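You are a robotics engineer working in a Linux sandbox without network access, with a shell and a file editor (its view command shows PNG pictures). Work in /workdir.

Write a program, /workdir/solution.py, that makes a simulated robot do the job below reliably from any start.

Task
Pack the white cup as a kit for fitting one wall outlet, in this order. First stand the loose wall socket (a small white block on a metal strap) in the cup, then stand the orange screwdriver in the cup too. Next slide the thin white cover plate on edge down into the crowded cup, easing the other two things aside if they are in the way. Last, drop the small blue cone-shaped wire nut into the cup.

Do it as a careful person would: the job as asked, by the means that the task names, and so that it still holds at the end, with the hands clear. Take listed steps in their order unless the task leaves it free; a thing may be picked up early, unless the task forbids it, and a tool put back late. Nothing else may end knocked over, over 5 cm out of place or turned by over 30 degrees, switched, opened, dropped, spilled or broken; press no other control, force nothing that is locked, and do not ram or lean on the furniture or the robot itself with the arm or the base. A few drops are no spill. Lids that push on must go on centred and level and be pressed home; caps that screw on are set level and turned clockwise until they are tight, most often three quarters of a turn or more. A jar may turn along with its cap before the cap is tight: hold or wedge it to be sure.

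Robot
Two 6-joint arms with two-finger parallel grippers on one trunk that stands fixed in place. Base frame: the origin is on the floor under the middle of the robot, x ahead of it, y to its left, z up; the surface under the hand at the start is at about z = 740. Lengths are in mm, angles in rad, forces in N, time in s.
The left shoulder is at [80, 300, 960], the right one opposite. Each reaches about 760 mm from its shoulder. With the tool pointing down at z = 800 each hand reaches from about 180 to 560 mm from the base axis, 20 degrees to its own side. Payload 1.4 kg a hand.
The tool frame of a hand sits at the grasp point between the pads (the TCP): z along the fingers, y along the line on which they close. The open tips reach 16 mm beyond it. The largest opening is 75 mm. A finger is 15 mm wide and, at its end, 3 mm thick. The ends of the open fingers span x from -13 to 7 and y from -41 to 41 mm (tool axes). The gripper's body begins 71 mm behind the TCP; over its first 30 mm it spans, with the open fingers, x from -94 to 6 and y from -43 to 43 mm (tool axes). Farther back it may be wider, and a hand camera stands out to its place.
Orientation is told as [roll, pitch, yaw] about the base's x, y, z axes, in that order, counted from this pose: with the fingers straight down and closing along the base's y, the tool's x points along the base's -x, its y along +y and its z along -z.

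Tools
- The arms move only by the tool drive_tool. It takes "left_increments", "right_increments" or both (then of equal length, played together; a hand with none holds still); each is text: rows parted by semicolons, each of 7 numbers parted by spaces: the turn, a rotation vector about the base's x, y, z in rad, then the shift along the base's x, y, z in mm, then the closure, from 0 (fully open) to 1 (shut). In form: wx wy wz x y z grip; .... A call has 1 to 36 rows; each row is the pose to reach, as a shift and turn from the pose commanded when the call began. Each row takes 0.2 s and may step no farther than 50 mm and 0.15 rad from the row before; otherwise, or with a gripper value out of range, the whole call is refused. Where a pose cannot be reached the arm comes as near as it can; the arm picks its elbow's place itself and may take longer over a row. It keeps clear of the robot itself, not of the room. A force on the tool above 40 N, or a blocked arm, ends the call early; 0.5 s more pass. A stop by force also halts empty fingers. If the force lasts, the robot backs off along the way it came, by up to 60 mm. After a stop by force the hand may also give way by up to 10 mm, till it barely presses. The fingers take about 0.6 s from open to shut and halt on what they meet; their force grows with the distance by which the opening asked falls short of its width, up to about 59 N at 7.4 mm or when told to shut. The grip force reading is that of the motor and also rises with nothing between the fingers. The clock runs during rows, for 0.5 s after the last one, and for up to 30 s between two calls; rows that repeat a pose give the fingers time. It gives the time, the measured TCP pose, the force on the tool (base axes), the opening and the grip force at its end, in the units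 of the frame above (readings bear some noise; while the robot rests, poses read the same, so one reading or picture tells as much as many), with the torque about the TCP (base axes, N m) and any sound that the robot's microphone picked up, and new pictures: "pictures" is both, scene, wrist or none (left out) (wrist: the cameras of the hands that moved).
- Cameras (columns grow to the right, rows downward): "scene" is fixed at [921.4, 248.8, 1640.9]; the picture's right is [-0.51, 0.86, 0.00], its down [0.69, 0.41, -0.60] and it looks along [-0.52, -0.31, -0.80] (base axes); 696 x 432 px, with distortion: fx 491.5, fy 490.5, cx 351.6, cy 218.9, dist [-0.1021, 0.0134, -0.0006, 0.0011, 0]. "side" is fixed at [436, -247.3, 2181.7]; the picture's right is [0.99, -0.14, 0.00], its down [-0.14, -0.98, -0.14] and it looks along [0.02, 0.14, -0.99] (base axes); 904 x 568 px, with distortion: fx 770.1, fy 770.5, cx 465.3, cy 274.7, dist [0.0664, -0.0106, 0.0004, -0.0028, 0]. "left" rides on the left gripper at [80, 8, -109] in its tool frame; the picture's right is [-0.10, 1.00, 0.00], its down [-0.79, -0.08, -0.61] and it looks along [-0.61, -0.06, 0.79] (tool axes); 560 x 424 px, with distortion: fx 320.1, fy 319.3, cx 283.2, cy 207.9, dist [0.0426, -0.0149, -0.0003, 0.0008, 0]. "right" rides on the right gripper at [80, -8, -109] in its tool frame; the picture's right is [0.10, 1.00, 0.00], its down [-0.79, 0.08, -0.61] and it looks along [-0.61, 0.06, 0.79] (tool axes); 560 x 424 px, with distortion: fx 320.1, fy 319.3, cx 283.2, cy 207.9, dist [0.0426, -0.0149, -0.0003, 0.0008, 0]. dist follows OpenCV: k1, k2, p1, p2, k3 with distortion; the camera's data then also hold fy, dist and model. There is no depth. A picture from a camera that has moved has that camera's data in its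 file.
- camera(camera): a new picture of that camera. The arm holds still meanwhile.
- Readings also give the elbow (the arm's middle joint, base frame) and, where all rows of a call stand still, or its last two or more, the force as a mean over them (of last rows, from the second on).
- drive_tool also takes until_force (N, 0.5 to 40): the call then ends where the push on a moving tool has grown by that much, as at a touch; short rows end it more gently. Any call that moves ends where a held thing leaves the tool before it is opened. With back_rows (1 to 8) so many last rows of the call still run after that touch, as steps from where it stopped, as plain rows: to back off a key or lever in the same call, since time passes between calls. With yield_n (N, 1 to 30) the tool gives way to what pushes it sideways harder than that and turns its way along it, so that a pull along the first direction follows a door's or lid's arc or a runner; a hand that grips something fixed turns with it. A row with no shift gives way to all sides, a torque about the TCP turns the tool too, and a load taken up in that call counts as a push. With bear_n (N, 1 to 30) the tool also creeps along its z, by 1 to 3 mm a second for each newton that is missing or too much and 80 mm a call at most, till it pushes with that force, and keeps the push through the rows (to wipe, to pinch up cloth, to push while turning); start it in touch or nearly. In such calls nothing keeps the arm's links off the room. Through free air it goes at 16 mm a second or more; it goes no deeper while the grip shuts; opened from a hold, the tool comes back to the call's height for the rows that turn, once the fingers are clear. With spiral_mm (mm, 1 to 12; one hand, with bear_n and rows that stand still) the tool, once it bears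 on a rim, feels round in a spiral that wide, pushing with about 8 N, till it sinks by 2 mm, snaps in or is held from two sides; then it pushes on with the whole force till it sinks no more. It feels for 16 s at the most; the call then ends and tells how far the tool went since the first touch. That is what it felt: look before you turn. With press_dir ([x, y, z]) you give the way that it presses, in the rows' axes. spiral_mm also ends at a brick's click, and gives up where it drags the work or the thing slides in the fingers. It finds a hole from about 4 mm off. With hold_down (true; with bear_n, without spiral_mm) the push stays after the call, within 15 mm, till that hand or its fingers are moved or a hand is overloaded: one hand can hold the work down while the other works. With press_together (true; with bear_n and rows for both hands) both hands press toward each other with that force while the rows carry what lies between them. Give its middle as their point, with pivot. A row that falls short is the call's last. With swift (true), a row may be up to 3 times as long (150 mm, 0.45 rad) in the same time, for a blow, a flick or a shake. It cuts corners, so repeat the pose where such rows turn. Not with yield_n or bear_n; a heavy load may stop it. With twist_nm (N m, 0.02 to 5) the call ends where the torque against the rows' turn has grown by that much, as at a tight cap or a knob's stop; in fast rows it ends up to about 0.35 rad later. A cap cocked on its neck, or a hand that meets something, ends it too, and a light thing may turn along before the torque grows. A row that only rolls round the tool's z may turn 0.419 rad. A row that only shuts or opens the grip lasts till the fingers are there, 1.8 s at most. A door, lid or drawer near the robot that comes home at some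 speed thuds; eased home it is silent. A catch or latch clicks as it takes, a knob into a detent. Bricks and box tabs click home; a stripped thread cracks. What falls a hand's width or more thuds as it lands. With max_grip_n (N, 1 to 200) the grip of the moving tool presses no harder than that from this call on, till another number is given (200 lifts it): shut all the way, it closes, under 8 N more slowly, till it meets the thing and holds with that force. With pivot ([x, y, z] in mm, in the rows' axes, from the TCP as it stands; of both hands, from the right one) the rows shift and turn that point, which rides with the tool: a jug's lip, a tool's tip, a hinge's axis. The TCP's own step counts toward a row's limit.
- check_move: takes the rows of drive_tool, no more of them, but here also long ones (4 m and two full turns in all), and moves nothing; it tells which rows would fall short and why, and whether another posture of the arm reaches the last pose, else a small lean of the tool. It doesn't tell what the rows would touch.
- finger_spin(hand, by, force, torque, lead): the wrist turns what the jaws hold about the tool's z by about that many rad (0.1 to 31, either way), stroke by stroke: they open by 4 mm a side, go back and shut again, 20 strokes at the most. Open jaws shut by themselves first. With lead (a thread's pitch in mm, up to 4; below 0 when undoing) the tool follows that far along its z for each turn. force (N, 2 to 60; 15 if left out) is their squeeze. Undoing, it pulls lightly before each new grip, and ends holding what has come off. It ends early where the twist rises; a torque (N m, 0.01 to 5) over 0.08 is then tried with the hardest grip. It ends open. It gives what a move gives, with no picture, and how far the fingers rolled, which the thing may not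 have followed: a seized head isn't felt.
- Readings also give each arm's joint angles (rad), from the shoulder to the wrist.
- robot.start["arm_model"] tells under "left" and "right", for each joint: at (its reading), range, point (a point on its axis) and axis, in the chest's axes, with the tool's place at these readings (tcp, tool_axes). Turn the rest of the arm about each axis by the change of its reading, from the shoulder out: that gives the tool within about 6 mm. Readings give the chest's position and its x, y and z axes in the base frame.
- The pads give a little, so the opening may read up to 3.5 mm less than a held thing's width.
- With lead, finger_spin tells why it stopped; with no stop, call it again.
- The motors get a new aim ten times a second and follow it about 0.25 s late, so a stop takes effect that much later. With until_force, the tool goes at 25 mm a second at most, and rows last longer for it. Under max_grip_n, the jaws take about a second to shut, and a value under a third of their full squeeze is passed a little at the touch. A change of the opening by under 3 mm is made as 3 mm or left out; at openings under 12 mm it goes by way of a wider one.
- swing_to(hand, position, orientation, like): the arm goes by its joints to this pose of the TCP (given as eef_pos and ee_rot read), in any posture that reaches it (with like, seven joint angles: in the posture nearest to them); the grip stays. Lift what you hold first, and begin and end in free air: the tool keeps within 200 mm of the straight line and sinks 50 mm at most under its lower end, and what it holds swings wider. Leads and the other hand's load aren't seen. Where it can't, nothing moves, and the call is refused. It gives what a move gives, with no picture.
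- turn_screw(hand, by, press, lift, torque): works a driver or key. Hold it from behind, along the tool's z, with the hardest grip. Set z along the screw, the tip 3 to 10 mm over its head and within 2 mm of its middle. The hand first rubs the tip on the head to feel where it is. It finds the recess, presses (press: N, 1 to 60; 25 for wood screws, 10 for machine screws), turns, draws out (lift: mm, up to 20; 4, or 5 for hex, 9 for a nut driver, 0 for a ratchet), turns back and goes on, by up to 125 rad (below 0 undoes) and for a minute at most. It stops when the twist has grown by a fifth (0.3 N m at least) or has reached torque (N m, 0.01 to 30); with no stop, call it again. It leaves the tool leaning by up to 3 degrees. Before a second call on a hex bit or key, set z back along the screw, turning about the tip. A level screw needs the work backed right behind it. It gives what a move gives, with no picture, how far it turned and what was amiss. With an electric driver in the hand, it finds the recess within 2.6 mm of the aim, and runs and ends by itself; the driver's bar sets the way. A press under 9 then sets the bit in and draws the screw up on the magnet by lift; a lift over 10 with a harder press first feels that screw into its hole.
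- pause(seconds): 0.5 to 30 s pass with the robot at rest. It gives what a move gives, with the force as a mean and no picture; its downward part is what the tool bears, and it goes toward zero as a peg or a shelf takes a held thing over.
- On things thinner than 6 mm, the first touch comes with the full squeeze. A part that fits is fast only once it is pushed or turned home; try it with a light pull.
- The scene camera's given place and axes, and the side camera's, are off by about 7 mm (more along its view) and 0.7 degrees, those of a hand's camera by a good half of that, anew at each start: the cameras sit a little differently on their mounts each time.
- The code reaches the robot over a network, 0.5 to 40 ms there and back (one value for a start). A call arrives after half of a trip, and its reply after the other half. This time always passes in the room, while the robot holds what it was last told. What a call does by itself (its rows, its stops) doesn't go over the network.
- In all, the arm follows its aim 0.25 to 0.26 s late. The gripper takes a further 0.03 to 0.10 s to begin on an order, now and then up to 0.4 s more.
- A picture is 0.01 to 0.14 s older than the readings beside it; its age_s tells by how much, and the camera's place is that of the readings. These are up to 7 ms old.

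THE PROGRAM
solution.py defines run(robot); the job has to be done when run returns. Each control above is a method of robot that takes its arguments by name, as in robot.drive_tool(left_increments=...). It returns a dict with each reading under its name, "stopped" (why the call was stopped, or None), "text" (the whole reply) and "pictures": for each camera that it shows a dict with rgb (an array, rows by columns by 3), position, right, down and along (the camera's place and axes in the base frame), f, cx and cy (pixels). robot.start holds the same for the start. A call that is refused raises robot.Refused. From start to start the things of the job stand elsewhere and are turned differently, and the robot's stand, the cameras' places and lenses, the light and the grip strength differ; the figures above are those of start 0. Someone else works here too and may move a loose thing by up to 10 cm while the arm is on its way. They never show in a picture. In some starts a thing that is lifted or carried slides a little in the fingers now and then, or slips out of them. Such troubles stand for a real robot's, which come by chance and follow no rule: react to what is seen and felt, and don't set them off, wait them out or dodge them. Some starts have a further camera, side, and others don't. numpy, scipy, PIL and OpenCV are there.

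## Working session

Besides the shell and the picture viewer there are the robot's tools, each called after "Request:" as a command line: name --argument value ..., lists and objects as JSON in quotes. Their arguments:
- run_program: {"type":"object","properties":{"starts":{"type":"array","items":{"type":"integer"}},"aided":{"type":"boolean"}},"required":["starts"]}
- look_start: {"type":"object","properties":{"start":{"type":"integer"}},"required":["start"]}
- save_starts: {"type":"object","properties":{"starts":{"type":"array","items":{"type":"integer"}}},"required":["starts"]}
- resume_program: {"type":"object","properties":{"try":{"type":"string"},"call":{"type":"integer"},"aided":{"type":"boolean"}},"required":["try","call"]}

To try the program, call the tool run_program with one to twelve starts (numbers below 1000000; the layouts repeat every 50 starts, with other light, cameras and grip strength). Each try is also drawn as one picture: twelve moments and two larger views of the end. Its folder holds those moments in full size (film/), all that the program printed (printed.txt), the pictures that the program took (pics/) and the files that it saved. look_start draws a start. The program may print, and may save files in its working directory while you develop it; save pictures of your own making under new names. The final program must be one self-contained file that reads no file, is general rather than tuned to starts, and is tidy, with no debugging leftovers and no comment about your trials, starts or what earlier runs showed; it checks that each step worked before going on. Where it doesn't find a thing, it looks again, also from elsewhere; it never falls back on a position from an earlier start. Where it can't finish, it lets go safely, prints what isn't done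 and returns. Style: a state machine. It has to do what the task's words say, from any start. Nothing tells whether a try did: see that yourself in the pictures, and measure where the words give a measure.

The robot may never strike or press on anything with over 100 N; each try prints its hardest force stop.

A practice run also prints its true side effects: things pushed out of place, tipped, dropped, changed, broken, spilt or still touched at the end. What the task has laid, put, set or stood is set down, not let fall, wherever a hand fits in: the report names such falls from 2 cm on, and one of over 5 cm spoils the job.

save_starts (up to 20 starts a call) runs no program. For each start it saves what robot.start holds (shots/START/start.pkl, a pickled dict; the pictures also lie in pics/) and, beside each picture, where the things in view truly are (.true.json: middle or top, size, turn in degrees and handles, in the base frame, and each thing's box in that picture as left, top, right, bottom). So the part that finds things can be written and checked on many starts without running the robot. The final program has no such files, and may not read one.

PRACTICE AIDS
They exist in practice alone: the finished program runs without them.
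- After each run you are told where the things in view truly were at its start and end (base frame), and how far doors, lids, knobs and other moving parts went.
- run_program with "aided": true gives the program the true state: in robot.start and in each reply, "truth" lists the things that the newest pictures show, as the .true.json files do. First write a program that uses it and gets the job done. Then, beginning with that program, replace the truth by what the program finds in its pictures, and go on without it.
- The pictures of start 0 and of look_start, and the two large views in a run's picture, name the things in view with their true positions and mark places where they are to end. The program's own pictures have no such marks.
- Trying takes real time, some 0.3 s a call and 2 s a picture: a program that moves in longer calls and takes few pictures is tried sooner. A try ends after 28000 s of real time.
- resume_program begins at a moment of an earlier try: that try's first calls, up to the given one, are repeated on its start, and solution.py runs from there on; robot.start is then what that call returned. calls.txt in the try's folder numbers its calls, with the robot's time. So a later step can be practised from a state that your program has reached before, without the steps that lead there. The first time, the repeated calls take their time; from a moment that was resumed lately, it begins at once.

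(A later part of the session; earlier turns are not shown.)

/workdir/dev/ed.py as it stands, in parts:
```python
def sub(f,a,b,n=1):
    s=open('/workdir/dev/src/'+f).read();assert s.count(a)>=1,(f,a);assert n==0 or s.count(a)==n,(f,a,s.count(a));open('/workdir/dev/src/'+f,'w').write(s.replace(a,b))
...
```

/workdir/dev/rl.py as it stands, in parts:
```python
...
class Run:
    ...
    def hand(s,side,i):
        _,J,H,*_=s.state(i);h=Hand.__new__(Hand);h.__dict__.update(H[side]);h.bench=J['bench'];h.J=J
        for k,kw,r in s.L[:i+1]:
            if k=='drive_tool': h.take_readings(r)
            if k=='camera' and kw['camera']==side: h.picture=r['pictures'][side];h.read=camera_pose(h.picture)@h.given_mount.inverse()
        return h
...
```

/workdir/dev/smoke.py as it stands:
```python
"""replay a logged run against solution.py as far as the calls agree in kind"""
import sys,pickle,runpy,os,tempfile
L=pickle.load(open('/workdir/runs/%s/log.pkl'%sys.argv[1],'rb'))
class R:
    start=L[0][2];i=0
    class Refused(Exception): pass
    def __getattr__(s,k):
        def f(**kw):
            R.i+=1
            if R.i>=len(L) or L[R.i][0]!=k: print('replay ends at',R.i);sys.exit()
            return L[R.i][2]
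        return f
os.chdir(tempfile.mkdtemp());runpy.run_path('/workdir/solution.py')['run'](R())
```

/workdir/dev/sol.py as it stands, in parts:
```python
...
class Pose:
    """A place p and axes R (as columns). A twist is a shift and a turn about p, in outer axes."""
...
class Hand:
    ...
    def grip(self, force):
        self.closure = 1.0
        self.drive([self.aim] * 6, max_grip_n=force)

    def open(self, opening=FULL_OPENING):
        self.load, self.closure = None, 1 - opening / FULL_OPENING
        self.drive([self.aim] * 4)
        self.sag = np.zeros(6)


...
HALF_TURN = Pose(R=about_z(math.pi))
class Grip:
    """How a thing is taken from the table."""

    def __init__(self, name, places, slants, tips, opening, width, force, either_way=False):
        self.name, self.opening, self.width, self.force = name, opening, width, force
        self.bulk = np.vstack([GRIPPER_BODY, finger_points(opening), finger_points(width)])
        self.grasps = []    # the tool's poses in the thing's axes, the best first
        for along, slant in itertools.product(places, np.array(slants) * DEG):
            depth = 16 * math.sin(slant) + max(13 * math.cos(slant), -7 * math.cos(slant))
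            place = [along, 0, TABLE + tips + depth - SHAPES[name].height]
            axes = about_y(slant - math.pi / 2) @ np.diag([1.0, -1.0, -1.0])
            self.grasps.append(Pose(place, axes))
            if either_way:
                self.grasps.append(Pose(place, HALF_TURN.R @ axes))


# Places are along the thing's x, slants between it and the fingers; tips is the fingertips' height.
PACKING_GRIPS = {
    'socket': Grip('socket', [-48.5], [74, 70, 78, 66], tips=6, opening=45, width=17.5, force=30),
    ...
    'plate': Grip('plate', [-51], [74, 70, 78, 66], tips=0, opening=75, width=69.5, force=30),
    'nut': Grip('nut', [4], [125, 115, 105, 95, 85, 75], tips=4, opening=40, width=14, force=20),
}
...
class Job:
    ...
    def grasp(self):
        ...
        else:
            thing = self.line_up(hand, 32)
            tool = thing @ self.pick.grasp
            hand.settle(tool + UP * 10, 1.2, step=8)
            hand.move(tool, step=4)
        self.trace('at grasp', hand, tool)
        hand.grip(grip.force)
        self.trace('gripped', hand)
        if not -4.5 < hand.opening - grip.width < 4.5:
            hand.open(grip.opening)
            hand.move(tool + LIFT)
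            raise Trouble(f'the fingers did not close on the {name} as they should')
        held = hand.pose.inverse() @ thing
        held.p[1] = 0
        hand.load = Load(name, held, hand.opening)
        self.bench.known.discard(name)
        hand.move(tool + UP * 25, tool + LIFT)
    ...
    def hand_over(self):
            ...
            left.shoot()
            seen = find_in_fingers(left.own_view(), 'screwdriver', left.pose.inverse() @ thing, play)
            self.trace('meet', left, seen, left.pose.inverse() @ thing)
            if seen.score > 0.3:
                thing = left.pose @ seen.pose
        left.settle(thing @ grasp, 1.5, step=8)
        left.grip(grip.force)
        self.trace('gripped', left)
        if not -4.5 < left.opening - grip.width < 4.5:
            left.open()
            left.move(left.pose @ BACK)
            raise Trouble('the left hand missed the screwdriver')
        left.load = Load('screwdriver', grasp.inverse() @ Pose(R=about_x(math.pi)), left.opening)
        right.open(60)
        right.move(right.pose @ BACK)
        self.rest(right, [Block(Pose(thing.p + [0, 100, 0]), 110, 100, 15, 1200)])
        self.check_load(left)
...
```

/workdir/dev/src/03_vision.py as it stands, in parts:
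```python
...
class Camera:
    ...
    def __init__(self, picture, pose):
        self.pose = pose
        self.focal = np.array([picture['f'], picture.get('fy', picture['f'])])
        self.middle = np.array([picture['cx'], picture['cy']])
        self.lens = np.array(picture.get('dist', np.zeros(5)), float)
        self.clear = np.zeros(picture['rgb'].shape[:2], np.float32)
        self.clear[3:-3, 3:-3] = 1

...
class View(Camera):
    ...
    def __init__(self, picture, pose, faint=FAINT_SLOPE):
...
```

```bash
cd /workdir; cat dev/x_common.py dev/x3.py dev/mk.py dev/ed.py dev/rl.py dev/show.py
```

```text
# ===== practice only =====
import pickle, os
np.set_printoptions(precision=1, suppress=True, linewidth=200)
TN={'wash cup':'cup','brush cup':'cup','unfitted wall receptacle':'socket','cross screwdriver':'screwdriver','outlet cover plate':'plate','wire nut':'nut'}
import io
class PK(pickle.Pickler):
    def persistent_id(s,o): return o.__name__ if isinstance(o,type) and globals().get(o.__name__) is o else None
class UP_(pickle.Unpickler):
    def persistent_load(s,n): return globals()[n]
def dumps(o): f=io.BytesIO();PK(f).dump(o);return f.getvalue()
def loads(b): return UP_(io.BytesIO(b)).load()
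class Spy:
    def __init__(s,robot):
        s.rb=robot;s.start=robot.start;s.Refused=robot.Refused;s.log=[('start',{},robot.start)];s.T={};s.raw={};s.note(robot.start);s.last=robot.start
    def note(s,r):
        for t in r.get('truth') or []:
            if t['name'] not in TN: continue
            c=t.get('centre',t.get('top'));n=TN[t['name']]
            if n=='nut' and 753.5<c[2]<757 and c[0]>590 and c[1]>240 and t.get('tilt',0)<2: continue
            s.raw[n]=t;s.T[n]=Pose([c[0],c[1],RIM if n=='cup' else c[2]],about_z((t['yaw']+(90 if n in('plate','socket') else 0))*DEG))
    def __getattr__(s,k):
        def f(**kw):
            r=getattr(s.rb,k)(**kw);s.log.append((k,kw,r));s.note(r)
            if 'clock' in r: s.last=r
            if r.get('stopped'): print('   STOP',len(s.log)-1,r['stopped'])
            return r
        return f
    def tell(s,tag,*names):
        s.camera(camera='side' if 'side' in s.start['pictures'] else 'scene')
        if not s.raw: return
        for n in names:
            t=s.raw[n];c=np.array(t.get('centre',t.get('top')))
            print('   T',tag,n,c if n=='cup' else c-np.r_[s.T['cup'].p[:2],0],'yaw',t['yaw'],'tilt',t.get('tilt'),t.get('foot_top_z'))
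    snaps={}
    def snap(s,job,k):
        H={n:{a:b for a,b in h.__dict__.items() if a not in('robot','picture')} for n,h in job.hands.items()}
        J={a:b for a,b in job.__dict__.items() if a not in('robot','hands','left','right') and not callable(b)}
        o=job.bench.__dict__.pop('observe',None)
        s.snaps[len(s.log)-1+s.base,k]=dumps((k,J,H,s.T,s.raw,{n:{a:(b.shape if a=='rgb' else b) for a,b in h.picture.items()} for n,h in job.hands.items()},list(s.start['pictures'])))
        if o: job.bench.observe=o
    base=0
    def save(s): pickle.dump(s.log,open('log.pkl','wb'));pickle.dump(s.snaps,open('snaps.pkl','wb'))

SNAP=None
def restore(cls,spy):
    import base64
    spy.base,data=SNAP;k,J,H,spy.T,spy.raw,P,cams=loads(base64.b64decode(data))
    job=cls.__new__(cls);job.__dict__.update(J);job.robot=spy;job.hands={};spy.start=dict(spy.start,pictures=dict.fromkeys(cams))
    for n,d in H.items():
        h=job.hands[n]=Hand.__new__(Hand);h.__dict__.update(d);h.robot=spy;h.picture=dict(P[n],rgb=np.zeros(P[n]['rgb'],np.uint8))
    job.left,job.right=job.hands['left'],job.hands['right'];job.first=k
    return job

STATES='begin find_cup locate choose approach grasp shift hand_over carry align stand_socket stand_screwdriver slide_plate ease_aside drop_nut inspect recover finish survey'.split()
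LOGF=open('trace.txt','w');say=print
def print(*a):
    say(*a,file=LOGF,flush=True)
    if str(a[0]).startswith(('Setback','Not in','The cup','   STOP')): say(*a)
class TJob(Job):
    def run(s):
        spy=s.robot
        for k in [k for k in dir(Job) if k in STATES]:
            def w(f=getattr(s,k),k=k):
                print('%3d %5.0fs %s %s'%(len(spy.log)-1+spy.base,spy.last.get('clock',0),k,s.todo[0] if s.todo else ''));spy.snap(s,k);return f()
            setattr(s,k,w)
        o=s.bench.observe
        def obs(name,seen,side,read):
            pre=seen.pose.p-s.bench.pose(name).p;ok=o(name,seen,side,read)
            print('      #%d see %s %.2f/%.2f'%(len(spy.log)-1,name,seen.score,seen.share),'' if ok else 'REJECTED','pre',pre,'err',(s.bench.pose(name).p-spy.T[name].p)[:2] if name in spy.T else '');return ok
        s.bench.observe=obs
        if hasattr(s,'first'): s.begin=getattr(s,s.__dict__.pop('first'))
        Job.run(s)
    def sight(s,hand,view,name,radius):
        ok=Job.sight(s,hand,view,name,radius)
        if not ok:
            e=s.bench.pose(name);print('      #%d MISS'%(len(s.robot.log)-1),name,radius,['%.2f'%x.score for x in find(view,name,np.array([e.p[:2]-radius,e.p[:2]+radius]),e)[:2]])
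        return ok
    def incup(s,*names):
        spy=s.robot
        if not spy.raw: return ''
        C=Pose([*spy.T['cup'].p[:2],FLOOR],about_z(s.facing));out='cup err %s yaw %s'%((s.cup_frame().inverse()@C.p*-1)[:2],spy.raw['cup']['yaw'])
        for n in names:
            t=spy.raw[n];c=C.inverse()@np.array(t.get('centre',t.get('top')));out+=' | %s %s tilt %s z %s'%(n[:3],c,t.get('tilt'),t.get('foot_top_z'))
            if n=='screwdriver' and t.get('handles'): d=c-C.inverse()@np.array(t['handles'][0]);out+=' tip %s'%(c+d/norm(d)*102)
        return out
    def inhand(s,h,name,P):
        t=s.robot.raw.get(name);o='est c %s slant %.1f'%(P.p,math.degrees(math.atan2(P.R[0,0],P.R[2,0])))
        if t:
            c=h.pose.inverse()@np.array(t.get('centre',t.get('top')));o+=' TRUE c %s'%c
            if name=='screwdriver' and t.get('handles'): d=c-h.pose.inverse()@np.array(t['handles'][0]);o+=' slant %.1f'%math.degrees(math.atan2(d[0],d[2]))
            else: o+=' tilt %s est %.0f'%(t.get('tilt'),math.degrees(math.acos((h.pose@P).R[2,2])))
        return o
    def trace(s,tag,*a):
        spy=s.robot;n='      #%d '%(len(spy.log)-1)+tag
        if tag=='load':
            t=a[0].load.pose.twist_to(a[1].pose);print(n,'%.2f/%.2f still %.2f'%(a[1].score,a[1].share,a[2].score),t[:3],np.degrees(t[3:]),s.inhand(a[0],a[0].load.name,a[1].pose))
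        elif tag=='meet':
            t=a[2].twist_to(a[1].pose);print(n,'%.2f/%.2f'%(a[1].score,a[1].share),t[:3],np.degrees(t[3:]),s.inhand(a[0],'screwdriver',a[1].pose))
        elif tag=='watch':
            t=(a[2]@a[0].load.pose).twist_to(a[1].pose);F=s.cup_frame().R.T;C=s.cup_frame().inverse()@a[0].pose@a[2].inverse()@a[1].pose
            print(n,'%.2f/%.2f'%(a[1].score,a[1].share),F@t[:3],np.degrees(F@t[3:]),'mid',C.p,'lean %.1f'%math.degrees(-C.R[0,0]),s.incup(a[0].load.name))
        elif tag=='choose': print(n,'%.2f'%a[0],s.pick and (s.pick.side,s.pick.grasp.p.round(),round(math.degrees(math.acos(s.pick.grasp.R[0,2])))),s.spot and s.spot.p)
        elif tag in('at grasp','shifted'): print(n,'off',a[1].R.T@(a[0].pose.p-a[1].p),'z %.1f'%(a[0].pose.p-a[1].p)[2],spy.last[a[0].side+'_ft_force'])
        elif tag=='gripped': print(n,a[0].opening,spy.last[a[0].side+'_finger_force'])
        elif tag=='inspect': print(n,s.incup(*[m for m in ORDER if m not in s.todo]))
        elif tag=='note': print(n,*a)
        else:
            h=a[0];L=h.load;C=s.cup_frame().inverse()@h.pose@L.pose
            print(n,'foot',C@FOOT.get(L.name,[0,0,0]),'mid',C.p,s.incup(L.name))
def run(robot):
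    spy=Spy(robot)
    try: (restore(TJob,spy) if SNAP else TJob(spy)).run()
    except Exception:
        import traceback;print(traceback.format_exc());raise
    finally: spy.save()
"""mk.py [RUN CALL STATE] [extra files]: practice build, optionally resuming from a snapshot"""
import sys,pickle,base64;sys.path.insert(0,'/workdir/dev')
import build
a=sys.argv[1:];snap=''
if a and not a[0].endswith('.py'):
    S=pickle.load(open('/workdir/runs/%s/snaps.pkl'%a[0],'rb'));k=(int(a[1]),a[2]);a=a[3:]
    snap='\nSNAP=(%d,%r)\n'%(k[0],base64.b64encode(S[k]).decode())
build.build(''.join(open(f).read() for f in ['/workdir/dev/x_common.py','/workdir/dev/x3.py']+a)+snap)
build.build('','/workdir/dev/sol.py')
def sub(f,a,b,n=1):
    s=open('/workdir/dev/src/'+f).read();assert s.count(a)>=1,(f,a);assert n==0 or s.count(a)==n,(f,a,s.count(a));open('/workdir/dev/src/'+f,'w').write(s.replace(a,b))
def between(f,a,b,new):
    s=open('/workdir/dev/src/'+f).read();i=s.index(a);j=s.index(b,i) if b else len(s);open('/workdir/dev/src/'+f,'w').write(s[:i]+new+s[j:])
G,S,V,B,H,P,J='01_geometry.py 02_shapes.py 03_vision.py 04_bench.py 05_hand.py 06_plan.py 07_job.py'.split()
"""helpers to read practice logs"""
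import sys,pickle;sys.path.insert(0,'/workdir/dev')
exec(open('/workdir/dev/sol.py').read());exec(open('/workdir/dev/x_common.py').read())
from mont import mont
def overlay(pic,v,rows,pad=25,size=420,dots=True,box=None):
    px,n=v.edges(rows);a=v.agreement(rows,px,n,v.field(0));sh=v.shows(rows[:,:3])
    h,w=pic['rgb'].shape[:2]
    lo=np.clip(px.min(0)-pad,0,[w-20,h-20]).astype(int);hi=np.clip(px.max(0)+pad,lo+20,[w,h]).astype(int)
    if box: lo,hi=np.array(box[:2]),np.array(box[2:])
    im=(255*(pic['rgb'][lo[1]:hi[1],lo[0]:hi[0],::-1]/255)**.7).astype(np.uint8);k=size/max(im.shape[:2])
    im=cv2.resize(im,None,fx=k,fy=k,interpolation=cv2.INTER_CUBIC)
    for p,s,q in zip((px-lo+.5)*k-.5,a,sh):
        if dots: cv2.circle(im,(int(round(p[0])),int(round(p[1]))),1,(255,0,0) if not q else (0,220,0) if s>.4 else (0,200,255) if s>-.2 else (0,0,255),-1)
    return im
def rdp(r,s):
    a,p,y=r[s+'_ee_rot'];return Pose(r[s+'_eef_pos'],about_z(y)@about_y(p)@about_x(a)@FINGERS_DOWN)
class Run:
    def __init__(s,name):
        s.name=name;s.L=pickle.load(open('/workdir/runs/%s/log.pkl'%name,'rb'));s.S=pickle.load(open('/workdir/runs/%s/snaps.pkl'%name,'rb'));s.T=open('/workdir/runs/%s/trace.txt'%name).read().split('\n')
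    def state(s,i):
        k=[k for k in s.S if k[0]<=i][-1];return loads(s.S[k])
    def hand(s,side,i):
        _,J,H,*_=s.state(i);h=Hand.__new__(Hand);h.__dict__.update(H[side]);h.bench=J['bench'];h.J=J
        for k,kw,r in s.L[:i+1]:
            if k=='drive_tool': h.take_readings(r)
            if k=='camera' and kw['camera']==side: h.picture=r['pictures'][side];h.read=camera_pose(h.picture)@h.given_mount.inverse()
        return h
    def truth(s,i,name):
        for k,kw,r in s.L[i::-1]:
            for t in r.get('truth') or []:
                c=t.get('centre',t.get('top'))
                if TN.get(t['name'])==name and not(name=='nut' and 753.5<c[2]<757 and c[0]>590 and c[1]>240): return t
    def calls(s,tag):
        return [int(l.split()[0][1:]) for l in s.T if l.strip().startswith('#') and l.split()[1]==tag]
    def name_at(s,i): return s.state(i)[1]['todo'][0]
import sys,pickle;sys.path.insert(0,'/workdir/dev')
from mont import mont
import numpy as np,cv2
run=sys.argv[1];L=pickle.load(open(run+'/log.pkl','rb'))
if len(sys.argv)==2:
    for i,(k,kw,r) in enumerate(L):
        if k=='drive_tool':
            h='left' if 'left_increments' in kw else 'right';t=kw[h+'_increments'].split(';')
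            print(i,h[0],len(t),np.round(np.array(t[-1].split(),float)[3:],1),r[h+'_eef_pos'],r[h+'_ft_force'],r[h+'_opening'],r['stopped'] or '')
        else: print(i,k,kw)
else:
    idx=list(map(int,sys.argv[2].split(',')));sc=float(sys.argv[3]) if len(sys.argv)>3 else .7
    ims=[np.ascontiguousarray((255*(list(L[i][2]['pictures'].values())[0]['rgb'][:,:,::-1]/255)**.8).astype(np.uint8)) for i in idx]
    mont(ims,min(len(idx),int(sys.argv[4]) if len(sys.argv)>4 else 3),'/workdir/dev/m1.png',sc,idx)
```

```bash
cd /workdir; cat > /tmp/e.py <<'EOF'
exec(open('/workdir/dev/ed.py').read())
sub(P,"""    def __init__(self, name, places, slants, tips, opening, width, force, either_way=False):
        self.name, self.opening, self.width, self.force = name, opening, width, force
""","""    def __init__(self, name, places, slants, tips, opening, width, force, slack=4.5,
                 either_way=False):
        self.name, self.opening, self.force = name, opening, force
        self.widths = width - slack, width + slack      # what the shut fingers may read
""")
sub(P,"""                self.grasps.append(Pose(place, HALF_TURN.R @ axes))
""","""                self.grasps.append(Pose(place, HALF_TURN.R @ axes))

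    def holds(self, hand):
        return self.widths[0] < hand.opening < self.widths[1]
""")
sub(P,"""    'nut': Grip('nut', [4], [125, 115, 105, 95, 85, 75], tips=4, opening=40, width=14, force=20),""",
"""    'nut': Grip('nut', [4], [125, 115, 105, 95, 85, 75], tips=4, opening=40, width=17, force=20,
                slack=11),""")
sub(J,"if not -4.5 < hand.opening - grip.width < 4.5:","if not grip.holds(hand):")
sub(J,"if not -4.5 < left.opening - grip.width < 4.5:","if not grip.holds(left):")
EOF
python3 /tmp/e.py && python3 dev/mk.py && python3 dev/smoke.py 2>&1 | tail -5
```

```text
Traceback (most recent call last):
  File "/workdir/dev/smoke.py", line 3, in <module>
    L=pickle.load(open('/workdir/runs/%s/log.pkl'%sys.argv[1],'rb'))
                                                  ~~~~~~~~^^^
IndexError: list index out of range
```

Request:
run_program --starts '[22,0,4,5]' --aided true

```text
start 22: the program ran to its end; ended at 677 s after 437 calls; force stops 1, the hardest at 45 N; side effects: wash cup tipped; wash cup was pushed out of place; plate is still touched; picture: runs/015_start22/film.png
truly, at the start (base frame, mm): unfitted wall receptacle middle [363.0, 234.0, 752.0], turned -97.0 degrees; wash cup top [530.0, 104.0, 744.0], turned -5.0 degrees; cross screwdriver middle [399.0, -299.0, 755.0], turned 137.0 degrees; outlet cover plate middle [420.0, 133.0, 743.0], turned -2.0 degrees; wire nut middle [545.0, 185.0, 752.0], turned -107.0 degrees; laser level switch middle [574.0, -389.0, 841.0], turned to -0.0 degrees (shut 0.0, open 44.0); laser level middle [580.0, -400.0, 787.0], turned -75.0 degrees; flagging tape middle [460.0, -94.0, 755.0], turned -90.0 degrees; brush cup middle [530.0, 104.0, 795.0], turned -5.0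 degrees; wire nut middle [654.0, 374.0, 755.0], turned -97.0 degrees; stud finder middle [420.0, -580.0, 756.0], turned 70.0 degrees; wire nut middle [682.0, 342.0, 755.0], turned -87.0 degrees; stud finder switch middle [405.0, -620.0, 778.0], turned to -0.0 degrees (shut 0.0, open 44.0); wire nut middle [654.0, 469.0, 755.0], turned -180.0 degrees; wire nut middle [710.0, 311.0, 755.0], turned -171.0 degrees; wire nut middle [682.0, 438.0, 755.0], turned -175.0 degrees
truly, at the end (base frame, mm): unfitted wall receptacle middle [558.0, 58.0, 759.0], turned 116.0 degrees; wash cup top [603.0, 85.0, 780.0], turned -64.0 degrees; cross screwdriver middle [500.0, 55.0, 754.0], turned 29.0 degrees; outlet cover plate middle [354.0, 356.0, 775.0], turned 148.0 degrees; wire nut middle [545.0, 185.0, 752.0], turned -107.0 degrees; laser level switch middle [574.0, -389.0, 841.0], turned to -0.0 degrees (shut 0.0, open 44.0); pendulum lock middle [539.0, -390.0, 787.0], turned to -0.0 degrees (shut 0.0, open 44.0); brush cup middle [557.0, 64.0, 782.0], turned -64.0 degrees; wire nut middle [654.0, 374.0, 755.0], turned -97.0 degrees; stud finder middle [420.0, -580.0, 756.0], turned 70.0 degrees; laser level middle [580.0, -400.0, 787.0], turned -75.0 degrees; stud finder switch middle [405.0, -620.0, 778.0], turned to -0.0 degrees (shut 0.0, open 44.0); wire nut middle [682.0, 342.0, 755.0], turned -87.0 degrees; wire nut middle [654.0, 469.0, 755.0], turned -180.0 degrees; wire nut middle [682.0, 438.0, 755.0], turned -175.0 degrees; wire nut middle [710.0, 311.0, 755.0], turned -171.0 degrees
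truly, parts that move: laser level switch turns from 0 (shut) to 44 (open) degrees: -0 at the start, -0 to -0 on the way, -0 at the end; stud finder switch turns from 0 (shut) to 44 (open) degrees: -0 at the start, -0 to -0 on the way, -0 at the end; pendulum lock turns from 0 (shut) to 44 (open) degrees: -0 at the start, -0 to -0 on the way, -0 at the end; voltage pen switch turns from 0 (shut) to 44 (open) degrees: -0 at the start, -0 to -0 on the way, -0 at the end; print button slides from 0 (shut) to 3 (open) mm: -0 at the start, -0 to -0 on the way, -0 at the end; label dial turns from 0 (shut) to 120 (open) degrees: 0 at the start, 0 to 0 on the way, 0 at the end
Setback: the cup is not where it was
Setback: the fingers did not close on the plate as they should
Setback: the fingers did not close on the plate as they should
Setback: the fingers did not close on the plate as they should
Setback: the cup is not where it was
Setback: the cup was not found
Setback: the cup was not found
Setback: the cup was not found
Setback: the cup was not found
Setback: the cup was not found
Setback: the cup was not found
Setback: the cup was not found
Setback: the cup was not found
Setback: the cup was not found
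Setback: the cup was not found
   STOP 435 stopped in row 7 (left hand): the force on the tool passed its limit at 45 N (the readings are from after the stop); the commanded pose is now the measured one
Setback: the left arm was stopped: stopped in row 7 (left hand): the force on the tool passed its limit at 45 N (the readings are from after the stop); the commanded pose is now the measured one
Not in the cup: plate, nut

start 0: the program ran to its end; ended at 506 s after 222 calls; force stops 0; side effects: none; picture: runs/015_start0/film.png
truly, at the start (base frame, mm): unfitted wall receptacle middle [534.0, 245.0, 752.0], turned 89.0 degrees; wash cup top [685.0, -1.0, 744.0], turned -170.0 degrees; cross screwdriver middle [498.0, -368.0, 755.0], turned 60.0 degrees; outlet cover plate middle [466.0, -64.0, 743.0], turned -87.0 degrees; wire nut middle [539.0, 88.0, 752.0], turned -148.0 degrees; flagging tape middle [510.0, -208.0, 755.0], turned -90.0 degrees; pendulum lock middle [589.0, -390.0, 787.0], turned to -0.0 degrees (shut 0.0, open 44.0); laser level switch middle [624.0, -389.0, 841.0], turned to -0.0 degrees (shut 0.0, open 44.0); laser level middle [630.0, -400.0, 787.0], turned -75.0 degrees; stud finder middle [470.0, -580.0, 756.0], turned 70.0 degrees; wire nut middle [704.0, 374.0, 755.0], turned -97.0 degrees; stud finder switch middle [455.0, -620.0, 778.0], turned to -0.0 degrees (shut 0.0, open 44.0); wire nut middle [732.0, 342.0, 755.0], turned -87.0 degrees; wire nut middle [704.0, 469.0, 755.0], turned -180.0 degrees; wire nut middle [732.0, 438.0, 755.0], turned -175.0 degrees; electrical box middle [630.0, -580.0, 775.0], turned -40.0 degrees
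truly, at the end (base frame, mm): unfitted wall receptacle middle [609.0, 119.0, 752.0], turned -173.0 degrees; wash cup top [685.0, -1.0, 744.0], turned -170.0 degrees; cross screwdriver middle [498.0, -368.0, 755.0], turned 60.0 degrees; outlet cover plate middle [466.0, -64.0, 743.0], turned -87.0 degrees; wire nut middle [539.0, 88.0, 752.0], turned -148.0 degrees; pendulum lock middle [589.0, -390.0, 787.0], turned to -0.0 degrees (shut 0.0, open 44.0); laser level switch middle [624.0, -389.0, 841.0], turned to -0.0 degrees (shut 0.0, open 44.0); flagging tape middle [510.0, -208.0, 755.0], turned -90.0 degrees; stud finder middle [470.0, -580.0, 756.0], turned 70.0 degrees; stud finder switch middle [455.0, -620.0, 778.0], turned to -0.0 degrees (shut 0.0, open 44.0); laser level middle [630.0, -400.0, 787.0], turned -75.0 degrees
truly, parts that move: pendulum lock turns from 0 (shut) to 44 (open) degrees: -0 at the start, -0 to -0 on the way, -0 at the end; laser level switch turns from 0 (shut) to 44 (open) degrees: -0 at the start, -0 to -0 on the way, -0 at the end; stud finder switch turns from 0 (shut) to 44 (open) degrees: -0 at the start, -0 to -0 on the way, -0 at the end; voltage pen switch turns from 0 (shut) to 44 (open) degrees: -0 at the start, -0 to -0 on the way, -0 at the end; print button slides from 0 (shut) to 3 (open) mm: -0 at the start, -0 to -0 on the way, -0 at the end; label dial turns from 0 (shut) to 120 (open) degrees: 0 at the start, 0 to 0 on the way, 0 at the end
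Setback: the cup is not where it was
Setback: the cup is not where it was
Setback: the cup is not where it was
Setback: the cup is not where it was
Setback: the cup is not where it was
Setback: the cup is not where it was
Setback: the cup is not where it was
Setback: the cup is not where it was
Setback: the cup is not where it was
Setback: the cup is not where it was
Setback: the cup is not where it was
Setback: the cup is not where it was
Setback: the cup is not where it was
Setback: the cup is not where it was
Setback: the cup is not where it was
Not in the cup: socket, screwdriver, plate, nut

start 4: the program ran to its end; ended at 845 s after 392 calls; force stops 0; side effects: wash cup was pushed out of place; picture: runs/015_start4/film.png
truly, at the start (base frame, mm): unfitted wall receptacle middle [424.0, 350.0, 752.0], turned -94.0 degrees; wash cup top [448.0, 171.0, 744.0], turned -66.0 degrees; cross screwdriver middle [348.0, -294.0, 755.0], turned 24.0 degrees; outlet cover plate middle [289.0, 11.0, 743.0], turned 172.0 degrees; wire nut middle [398.0, 301.0, 752.0], turned 50.0 degrees; brush cup middle [448.0, 171.0, 795.0], turned -66.0 degrees; laser level switch middle [524.0, -439.0, 841.0], turned to -0.0 degrees (shut 0.0, open 44.0); pendulum lock middle [489.0, -440.0, 787.0], turned to -0.0 degrees (shut 0.0, open 44.0); laser level middle [530.0, -450.0, 787.0], turned -75.0 degrees; wire nut middle [604.0, 324.0, 755.0], turned -97.0 degrees; wire nut middle [632.0, 292.0, 755.0], turned -87.0 degrees; wire nut middle [604.0, 419.0, 755.0], turned -180.0 degrees; flagging tape middle [410.0, -58.0, 755.0], turned -90.0 degrees; wire nut middle [632.0, 388.0, 755.0], turned -175.0 degrees; wire nut middle [632.0, 419.0, 755.0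], turned -88.0 degrees; wire nut middle [660.0, 261.0, 755.0], turned -171.0 degrees
truly, at the end (base frame, mm): unfitted wall receptacle middle [764.0, 74.0, 784.0], turned -135.0 degrees; wash cup top [762.0, 81.0, 744.0], turned -71.0 degrees; cross screwdriver middle [785.0, 83.0, 832.0], turned 150.0 degrees; outlet cover plate middle [416.0, 88.0, 743.0], turned 109.0 degrees; wire nut middle [398.0, 301.0, 752.0], turned 50.0 degrees; laser level switch middle [524.0, -439.0, 841.0], turned to -0.0 degrees (shut 0.0, open 44.0); pendulum lock middle [489.0, -440.0, 787.0], turned to -0.0 degrees (shut 0.0, open 44.0); laser level middle [530.0, -450.0, 787.0], turned -75.0 degrees; stud finder middle [370.0, -630.0, 756.0], turned 70.0 degrees; stud finder switch middle [355.0, -670.0, 778.0], turned to -0.0 degrees (shut 0.0, open 44.0); wire nut middle [604.0, 324.0, 755.0], turned -97.0 degrees; wire nut middle [604.0, 419.0, 755.0], turned -180.0 degrees; flagging tape middle [410.0, -58.0, 755.0], turned -90.0 degrees; nine-volt battery middle [600.0, 500.0, 748.0], turned -77.0 degrees; wire nut middle [632.0, 388.0, 755.0], turned -175.0 degrees; wire nut middle [632.0, 419.0, 755.0], turned -88.0 degrees
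truly, parts that move: laser level switch turns from 0 (shut) to 44 (open) degrees: -0 at the start, -0 to -0 on the way, -0 at the end; pendulum lock turns from 0 (shut) to 44 (open) degrees: -0 at the start, -0 to -0 on the way, -0 at the end; stud finder switch turns from 0 (shut) to 44 (open) degrees: -0 at the start, -0 to -0 on the way, -0 at the end; voltage pen switch turns from 0 (shut) to 44 (open) degrees: -0 at the start, -0 to -0 on the way, -0 at the end; label dial turns from 0 (shut) to 120 (open) degrees: 0 at the start, 0 to 0 on the way, 0 at the end; print button slides from 0 (shut) to 3 (open) mm: -0 at the start, -0 to -0 on the way, -0 at the end; label printer switch turns from 0 (shut) to 44 (open) degrees: 0 at the start, 0 to 0 on the way, 0 at the end
Setback: the screwdriver did not reach the floor of the cup
Setback: the screwdriver did not reach the floor of the cup
Setback: the cup is not where it was
Setback: something was in the way of the plate
Setback: something was in the way of the plate
Setback: something was in the way of the plate
Setback: something was in the way of the plate
Setback: something was in the way of the plate
Setback: something was in the way of the plate
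Setback: something was in the way of the plate
Setback: something was in the way of the plate
Setback: something was in the way of the plate
Setback: something was in the way of the plate
Setback: something was in the way of the plate
Setback: something was in the way of the plate
Not in the cup: plate, nut

start 5: the program ran to its end; ended at 314 s after 192 calls; force stops 0; side effects: none; picture: runs/015_start5/film.png
truly, at the start (base frame, mm): unfitted wall receptacle middle [514.0, 179.0, 752.0], turned -67.0 degrees; wash cup top [580.0, 70.0, 744.0], turned -165.0 degrees; cross screwdriver middle [448.0, -369.0, 755.0], turned 77.0 degrees; outlet cover plate middle [366.0, 3.0, 743.0], turned -63.0 degrees; wire nut middle [457.0, 17.0, 752.0], turned 71.0 degrees; flagging tape middle [460.0, -190.0, 755.0], turned -90.0 degrees; pendulum lock middle [539.0, -390.0, 787.0], turned to -0.0 degrees (shut 0.0, open 44.0); laser level switch middle [574.0, -389.0, 841.0], turned to -0.0 degrees (shut 0.0, open 44.0); laser level middle [580.0, -400.0, 787.0], turned -75.0 degrees; wire nut middle [654.0, 374.0, 755.0], turned -97.0 degrees; stud finder middle [420.0, -580.0, 756.0], turned 70.0 degrees; brush cup middle [580.0, 70.0, 795.0], turned -165.0 degrees; wire nut middle [682.0, 342.0, 755.0], turned -87.0 degrees; stud finder switch middle [405.0, -620.0, 778.0], turned to -0.0 degrees (shut 0.0, open 44.0); wire nut middle [654.0, 469.0, 755.0], turned -180.0 degrees; wire nut middle [710.0, 311.0, 755.0], turned -171.0 degrees
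truly, at the end (base frame, mm): unfitted wall receptacle middle [603.0, 51.0, 796.0], turned 59.0 degrees; cross screwdriver middle [618.0, 62.0, 837.0], turned 110.0 degrees; outlet cover plate middle [583.0, 67.0, 801.0], turned 78.0 degrees; wire nut middle [573.0, 73.0, 756.0], turned 79.0 degrees; laser level switch middle [574.0, -389.0, 841.0], turned to -0.0 degrees (shut 0.0, open 44.0); pendulum lock middle [539.0, -390.0, 787.0], turned to -0.0 degrees (shut 0.0, open 44.0); flagging tape middle [460.0, -190.0, 755.0], turned -90.0 degrees; stud finder middle [420.0, -580.0, 756.0], turned 70.0 degrees; stud finder switch middle [405.0, -620.0, 778.0], turned to -0.0 degrees (shut 0.0, open 44.0); laser level middle [580.0, -400.0, 787.0], turned -75.0 degrees; electrical box middle [580.0, -580.0, 775.0], turned -40.0 degrees; wire nut middle [654.0, 374.0, 755.0], turned -97.0 degrees; wire nut middle [654.0, 469.0, 755.0], turned -180.0 degrees
truly, parts that move: pendulum lock turns from 0 (shut) to 44 (open) degrees: -0 at the start, -0 to -0 on the way, -0 at the end; laser level switch turns from 0 (shut) to 44 (open) degrees: -0 at the start, -0 to -0 on the way, -0 at the end; stud finder switch turns from 0 (shut) to 44 (open) degrees: -0 at the start, -0 to -0 on the way, -0 at the end; voltage pen switch turns from 0 (shut) to 44 (open) degrees: -0 at the start, -0 to -0 on the way, -0 at the end; print button slides from 0 (shut) to 3 (open) mm: -0 at the start, -0 to -0 on the way, -0 at the end; label dial turns from 0 (shut) to 120 (open) degrees: 0 at the start, 0 to 0 on the way, 0 at the end
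The cup is packed.
```

```bash
cd /workdir; cut -c1-260 runs/015_start22/trace.txt | head -150
```

```text
  0     0s begin socket
  0     0s survey socket
  4     7s find_cup socket
      #6 see cup 0.69/0.90  pre [-5.6 14.9 -8.3] err [-0.3 -5.1]
      #8 see cup 0.61/1.00  pre [-1.4 27.8 21.3] err [ 2.  -0.7]
  8    20s locate socket
      #11 see socket 0.85/1.00  pre [-12.2  -0.   -4.1] err [-0.4  4.3]
 11    27s choose socket
      #11 choose 1.40 ('left', array([-48.,   0.,  13.]), 74) None
 11    27s approach socket
      #13 see socket 0.88/0.90  pre [-0.4 -1.5 -4.5] err [-0.9  3.3]
 13    30s grasp socket
      #15 see socket 0.87/0.79  pre [ 0.  -1.4 -0.9] err [-1.2  2.4]
      #17 at grasp off [ 1.1 -1.2  0.2] z 0.1 [-2.0, 0.8, 2.0]
      #18 gripped 17.3 27.3
      #20 load 0.64/0.60 still 0.42 [-0.7  0.8  0.2] [-0.1 -0.3  1.5] est c [41.6  0.8 22.3] slant 73.5 TRUE c [41.9 -2.6 21. ] tilt 0 est 1
 20    39s carry socket
 24    50s align socket
      #26 see cup 0.59/0.87  pre [-1.6 -3.9  1.8] err [ 2.8 -3.1]
      #26 watch 0.60/0.88 [ 0.7 -5.8 -4.4] [-0.6 -1.   4.5] mid [ 10.3  -3.6 171.8] lean -1.0 cup err [ 3.8 -1.7] yaw -5.0 | soc [ 10.1  -3.3 172. ] tilt 90 z [864.0, 969.0]
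      #28 hover foot [  2.6  -0.3 124.3] mid [  9.9  -0.3 176.3] cup err [ 3.8 -1.7] yaw -5.0 | soc [  9.5   0.8 176. ] tilt 89 z [868.0, 973.0]
 28    57s stand_socket socket
      #29 h18 foot [ 7.8 -1.  17.9] mid [15.9 -1.3 69.8] cup err [ 3.8 -1.7] yaw -5.0 | soc [15.8  1.3 71. ] tilt 88 z [762.0, 867.0]
      #30 h-3 foot [17.2  1.6  2.1] mid [26.3  1.5 53.8] cup err [-1.2 -2.8] yaw -5.0 | soc [21.1  1.4 52. ] tilt 86 z [743.0, 849.0]
      #30 down foot [17.2  1.6  2.1] mid [26.3  1.5 53.8] cup err [-1.2 -2.8] yaw -5.0 | soc [21.1  1.4 52. ] tilt 86 z [743.0, 849.0]
 33    66s inspect socket
      #34 see cup 0.62/1.00  pre [ 5.9 -1.2  0.2] err [ 2.5 -2.8]
      #37 see cup 0.66/0.91  pre [-1.9  2.7  2.5] err [ 2.4 -1. ]
      #37 see nut 0.85/1.00  pre [-9.5 -2.6  0. ] err [ 3.  -0.3]
      #37 inspect cup err [2.8 0.1] yaw -5.0 | soc [21.  -0.8 51. ] tilt 85 z [742.0, 848.0]
 37    75s locate screwdriver
      #40 see screwdriver 0.64/1.00  pre [-19.9 -11.5   2.9] err [-5.6 -5.9]
      #40 MISS nut 40 []
 40    81s choose screwdriver
      #40 choose 1.29 ('right', array([-7.,  0.,  4.]), 90) None
 40    81s approach screwdriver
      #42 see screwdriver 0.75/0.88  pre [ 8.8  1.8 -9.8] err [-2.5 -4.1]
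 42    85s grasp screwdriver
      #44 see screwdriver 0.80/0.88  pre [ 6.5  0.  -8.5] err [-0.5 -3.1]
      #50 at grasp off [-0.   0.6 -1.4] z 1.3 [-0.3, 0.2, 3.8]
      #51 gripped 26.6 43.8
 52    96s hand_over screwdriver
      #56 meet 0.45/0.86 [-14.   -3.6  25.5] [ -0.3 -10.6   1.3] est c [ 19.9  -2.1 103.2] slant 68.2 TRUE c [37.5 -3.3 83.7] slant 73.0
      #58 meet 0.57/0.78 [  4.6   2.6 -22.9] [-0.4  8.8  1. ] est c [61.5  4.  18.4] slant 87.8 TRUE c [70.6 -0.1 18.9] slant 83.8
      #63 gripped 31.4 45.7
      #67 load 0.49/0.53 still 0.00 [ 6.7 -1.9 -2.7] [ 0.1  1.5 -0. ] est c [68.3 -1.9  5.2] slant 80.5 TRUE c [74.9 -6.9  8.5] slant 76.2
 67   129s carry screwdriver
 70   135s align screwdriver
      #72 see cup 0.70/0.94  pre [ 24.2 -12.1   0.5] err [ 4.1 -1.1]
      #72 watch 0.73/0.65 [ 1.6  1.  -2.4] [-0.3 -1.1 -0. ] mid [-34.   10.6 223.4] lean -0.9 cup err [4.2 0.6] yaw -9.0 | scr [-32.2   9.1 220. ] tilt 86 z [860.0, 1067.0] tip [-25.7   7.9 118.2]
Setback: the cup is not where it was
 72   140s recover screwdriver
 73   142s find_cup screwdriver
      #76 see cup 0.80/0.96  pre [-3.9 -2.4  2.2] err [ 2.  -4.3]
      #78 see cup 0.72/1.00  pre [-0.8  2.8 -1.7] err [ 1.5 -2.7]
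      #78 watch 0.73/0.55 [0.7 5.3 3.6] [ 0.4 -0.1 -0.8] mid [-125.6  -26.4  128.5] lean 43.3 cup err [ 2.4 -1.9] yaw -9.0 | scr [-127.   -33.7  123. ] tilt 146 z [797.0, 937.0] tip [-202.2    3.3   64.8]
 78   156s carry screwdriver
 81   166s align screwdriver
      #83 see cup 0.69/0.95  pre [-0.3  0.3 -0.6] err [ 1.8 -2. ]
      #83 watch 0.72/0.67 [ 5.8 -2.2 -0.5] [-0.3 -0.2 -0. ] mid [ -3.5   7.1 222.7] lean 0.3 cup err [ 2.5 -1.1] yaw -9.0 | scr [ -5.  -1. 220.] tilt 87 z [861.0, 1067.0] tip [ -0.2  -3.  118.1]
      #88 hover foot [ -8.5  11.2 123.4] mid [ -8.4  11.5 225.4] cup err [ 2.5 -1.1] yaw -9.0 | scr [ -9.7   2.4 222. ] tilt 87 z [863.0, 1069.0] tip [ -3.3   1.2 120.2]
 88   175s stand_screwdriver screwdriver
      #93 h-3 foot [14.7 29.8  4.7] mid [ 23.2  20.9 106. ] cup err [-0.3 -2.3] yaw -12.0 | scr [ 19.2  13.6 103. ] tilt 92 z [744.0, 950.0] tip [18.  21.   1.3]
      #93 down foot [14.7 29.8  4.7] mid [ 23.2  20.9 106. ] cup err [-0.3 -2.3] yaw -12.0 | scr [ 19.2  13.6 103. ] tilt 92 z [744.0, 950.0] tip [18.  21.   1.3]
 96   187s inspect screwdriver
      #97 see cup 0.48/1.00  pre [ 3.   1.3 -0.6] err [ 3.6 -1.3]
      #100 see cup 0.53/0.94  pre [-1.4  2.8  1.5] err [ 4. -0.]
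      #100 inspect cup err [3.6 1.5] yaw -12.0 | soc [20.6 -7.5 52. ] tilt 87 z [743.0, 848.0] | scr [-15.8  -1.3  90. ] tilt 92 z [736.0, 932.0] tip [32.2 11.3  0.9]
100   197s locate plate
      #102 see plate 0.90/1.00  pre [-2.1 12.7 -1.9] err [-0.4  4.5]
      #102 see nut 0.87/1.00  pre [-8.   3.4  0. ] err [0.2 1.6]
102   199s choose plate
      #102 choose 1.38 ('left', array([-51.,   0.,  16.]), 74) None
102   199s approach plate
      #104 see plate 0.93/0.84  pre [-0.2 -5.6 -0.3] err [-0.6  2.5]
104   205s grasp plate
      #106 see plate 0.92/0.76  pre [-0.2 -3.8  0.5] err [-0.9  1.3]
      #112 at grasp off [ 0.9  0.4 -5.5] z 5.5 [-4.0, 3.4, 4.8]
      #118 see plate 0.92/0.74  pre [-0.2 -1.7  0.1] err [-1.1  0.8]
      #124 at grasp off [ 3.8 -0.4 -4.7] z 5.6 [-2.1, 1.0, 4.6]
      #130 see plate 0.92/0.73  pre [ 2.5 -0.7  0.2] err [-2.8  1.6]
      #133 at grasp off [ 0.4  2.2 -6.2] z 6.0 [0.2, -2.4, 4.2]
      #138 see plate 0.92/0.73  pre [ 1.1 -1.8  0. ] err [-2.8  1.3]
      #143 at grasp off [ 0.5  1.2 -6.6] z 6.4 [1.2, -2.4, 4.7]
      #144 at grasp off [ 0.4  3.6 -8.5] z 8.2 [3.6, -2.9, -1.4]
      #145 gripped 0.0 31.3
Setback: the fingers did not close on the plate as they should
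147   246s recover plate
149   248s locate plate
      #151 see plate 0.93/0.89  pre [ 2.4  0.9 -0.4] err [-0.1  0.6]
      #151 see nut 0.89/1.00  pre [-2.8 -0.7  0. ] err [-0.5  1.2]
151   254s choose plate
      #151 choose 1.38 ('left', array([-51.,   0.,  16.]), 74) None
151   254s approach plate
      #153 see plate 0.92/0.82  pre [ 0.7  0.8 -0.5] err [-0.   0.6]
153   261s grasp plate
      #155 see plate 0.93/0.73  pre [ 0.2  0.2 -0.3] err [-0.   0.6]
      #161 at grasp off [-0.2  2.6 -6.4] z 6.1 [0.3, 0.6, 3.8]
      #165 see plate 0.92/0.74  pre [-0.   0.2 -0. ] err [-0.   0.6]
      #170 at grasp off [ 1.5  2.4 -5.4] z 5.6 [0.2, -2.6, 5.3]
      #176 see plate 0.92/0.75  pre [ 0.   0.4 -0.4] err [0.  0.6]
      #182 at grasp off [ 2.1 -1.1 -4.7] z 5.1 [-4.9, 4.5, 4.6]
      #186 see plate 0.92/0.74  pre [-1.2 -1.6  0. ] err [-0.   0.6]
      #190 at grasp off [ 0.2  2.  -7.9] z 7.6 [-2.3, 1.9, 4.6]
      #191 at grasp off [ 0.1  1.9 -8.7] z 8.3 [-4.5, 5.5, 1.5]
      #192 gripped 0.0 34.3
Setback: the fingers did not close on the plate as they should
194   300s recover plate
196   303s locate plate
      #198 see plate 0.93/0.88  pre [1.3 1.2 0. ] err [0.2 0.8]
      #198 see nut 0.89/1.00  pre [-1.9  0.1  0. ] err [-0.6  1.2]
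198   309s choose plate
      #198 choose 1.37 ('left', array([-51.,   0.,  16.]), 74) None
198   309s approach plate
      #200 see plate 0.92/0.82  pre [ 0.1  0.8 -0.3] err [0.2 0.8]
200   316s grasp plate
      #204 see plate 0.92/0.75  pre [-1.1 -1.3  0.4] err [0.1 0.7]
      #209 at grasp off [ 2.1  1.9 -5.7] z 6.0 [-5.5, 4.4, 5.3]
      #215 see plate 0.92/0.73  pre [-0.2 -0.2  0.3] err [0.1 0.7]
      #221 at grasp off [ 0.9  0.1 -5.7] z 5.8 [-5.3, 5.8, 5.0]
      #225 see plate 0.92/0.74  pre [-1.3 -1.5  0.4] err [0.1 0.6]
      #231 at grasp off [ 2.1  1.1 -5.1] z 5.5 [-5.7, 4.1, 5.0]
      #237 see plate 0.92/0.74  pre [-0.3  0.3 -0.1] err [0.1 0.6]
      #243 at grasp off [ 0.7  1.6 -6. ] z 6.0 [0.6, -0.5, 4.6]
      #244 at grasp off [ 1.3  1.2 -6.2] z 6.3 [6.5, -6.5, -0.5]
      #245 gripped 31.4 0.1
Setback: the fingers did not close on the plate as they should
247   356s recover plate
249   359s locate plate
      #251 see plate 0.88/0.85  pre [14.9  2.5 -0. ] err [-0.4  1.2]
      #251 see nut 0.90/1.00  pre [-1.4 -0.1  0. ] err [-0.8  1.2]
251   365s choose plate
      #251 choose 1.37 ('left', array([-51.,   0.,  16.]), 74) None
251   365s approach plate
      #253 see plate 0.94/0.82  pre [ 0.   1.  -0.1] err [-0.4  1.7]
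      #253 see nut 0.88/1.00  pre [0.8 0.4 0. ] err [-0.6  1.3]
253   369s grasp plate
      #257 see plate 0.94/0.73  pre [-1.3 -0.9  1. ] err [-0.6  1.4]
      #263 at grasp off [ 0.4  2.3 -0. ] z 0.1 [-4.9, 1.7, 6.0]
      #264 at grasp off [ 0.6  2.3 -0.5] z 0.6 [-0.2, 0.7, -1.5]
      #265 gripped 69.3 27.3
      #267 load 0.62/0.66 still 0.22 [ 1.9 -1.1 -0.2] [ 1.6 -0.9 -0.8] est c [46.3 -1.1 29.7] slant 73.1 TRUE c [47.8 -2.  30.6] tilt 0 est 2
267   382s carry plate
270   392s align plate
      #272 MISS cup 130 ['0.21', '0.21']
Setback: the cup is not where it was
272   397s recover plate
273   399s find_cup plate
      #276 MISS cup 140 ['0.24', '0.24']
      #278 MISS cup 140 ['0.23', '0.13']
```

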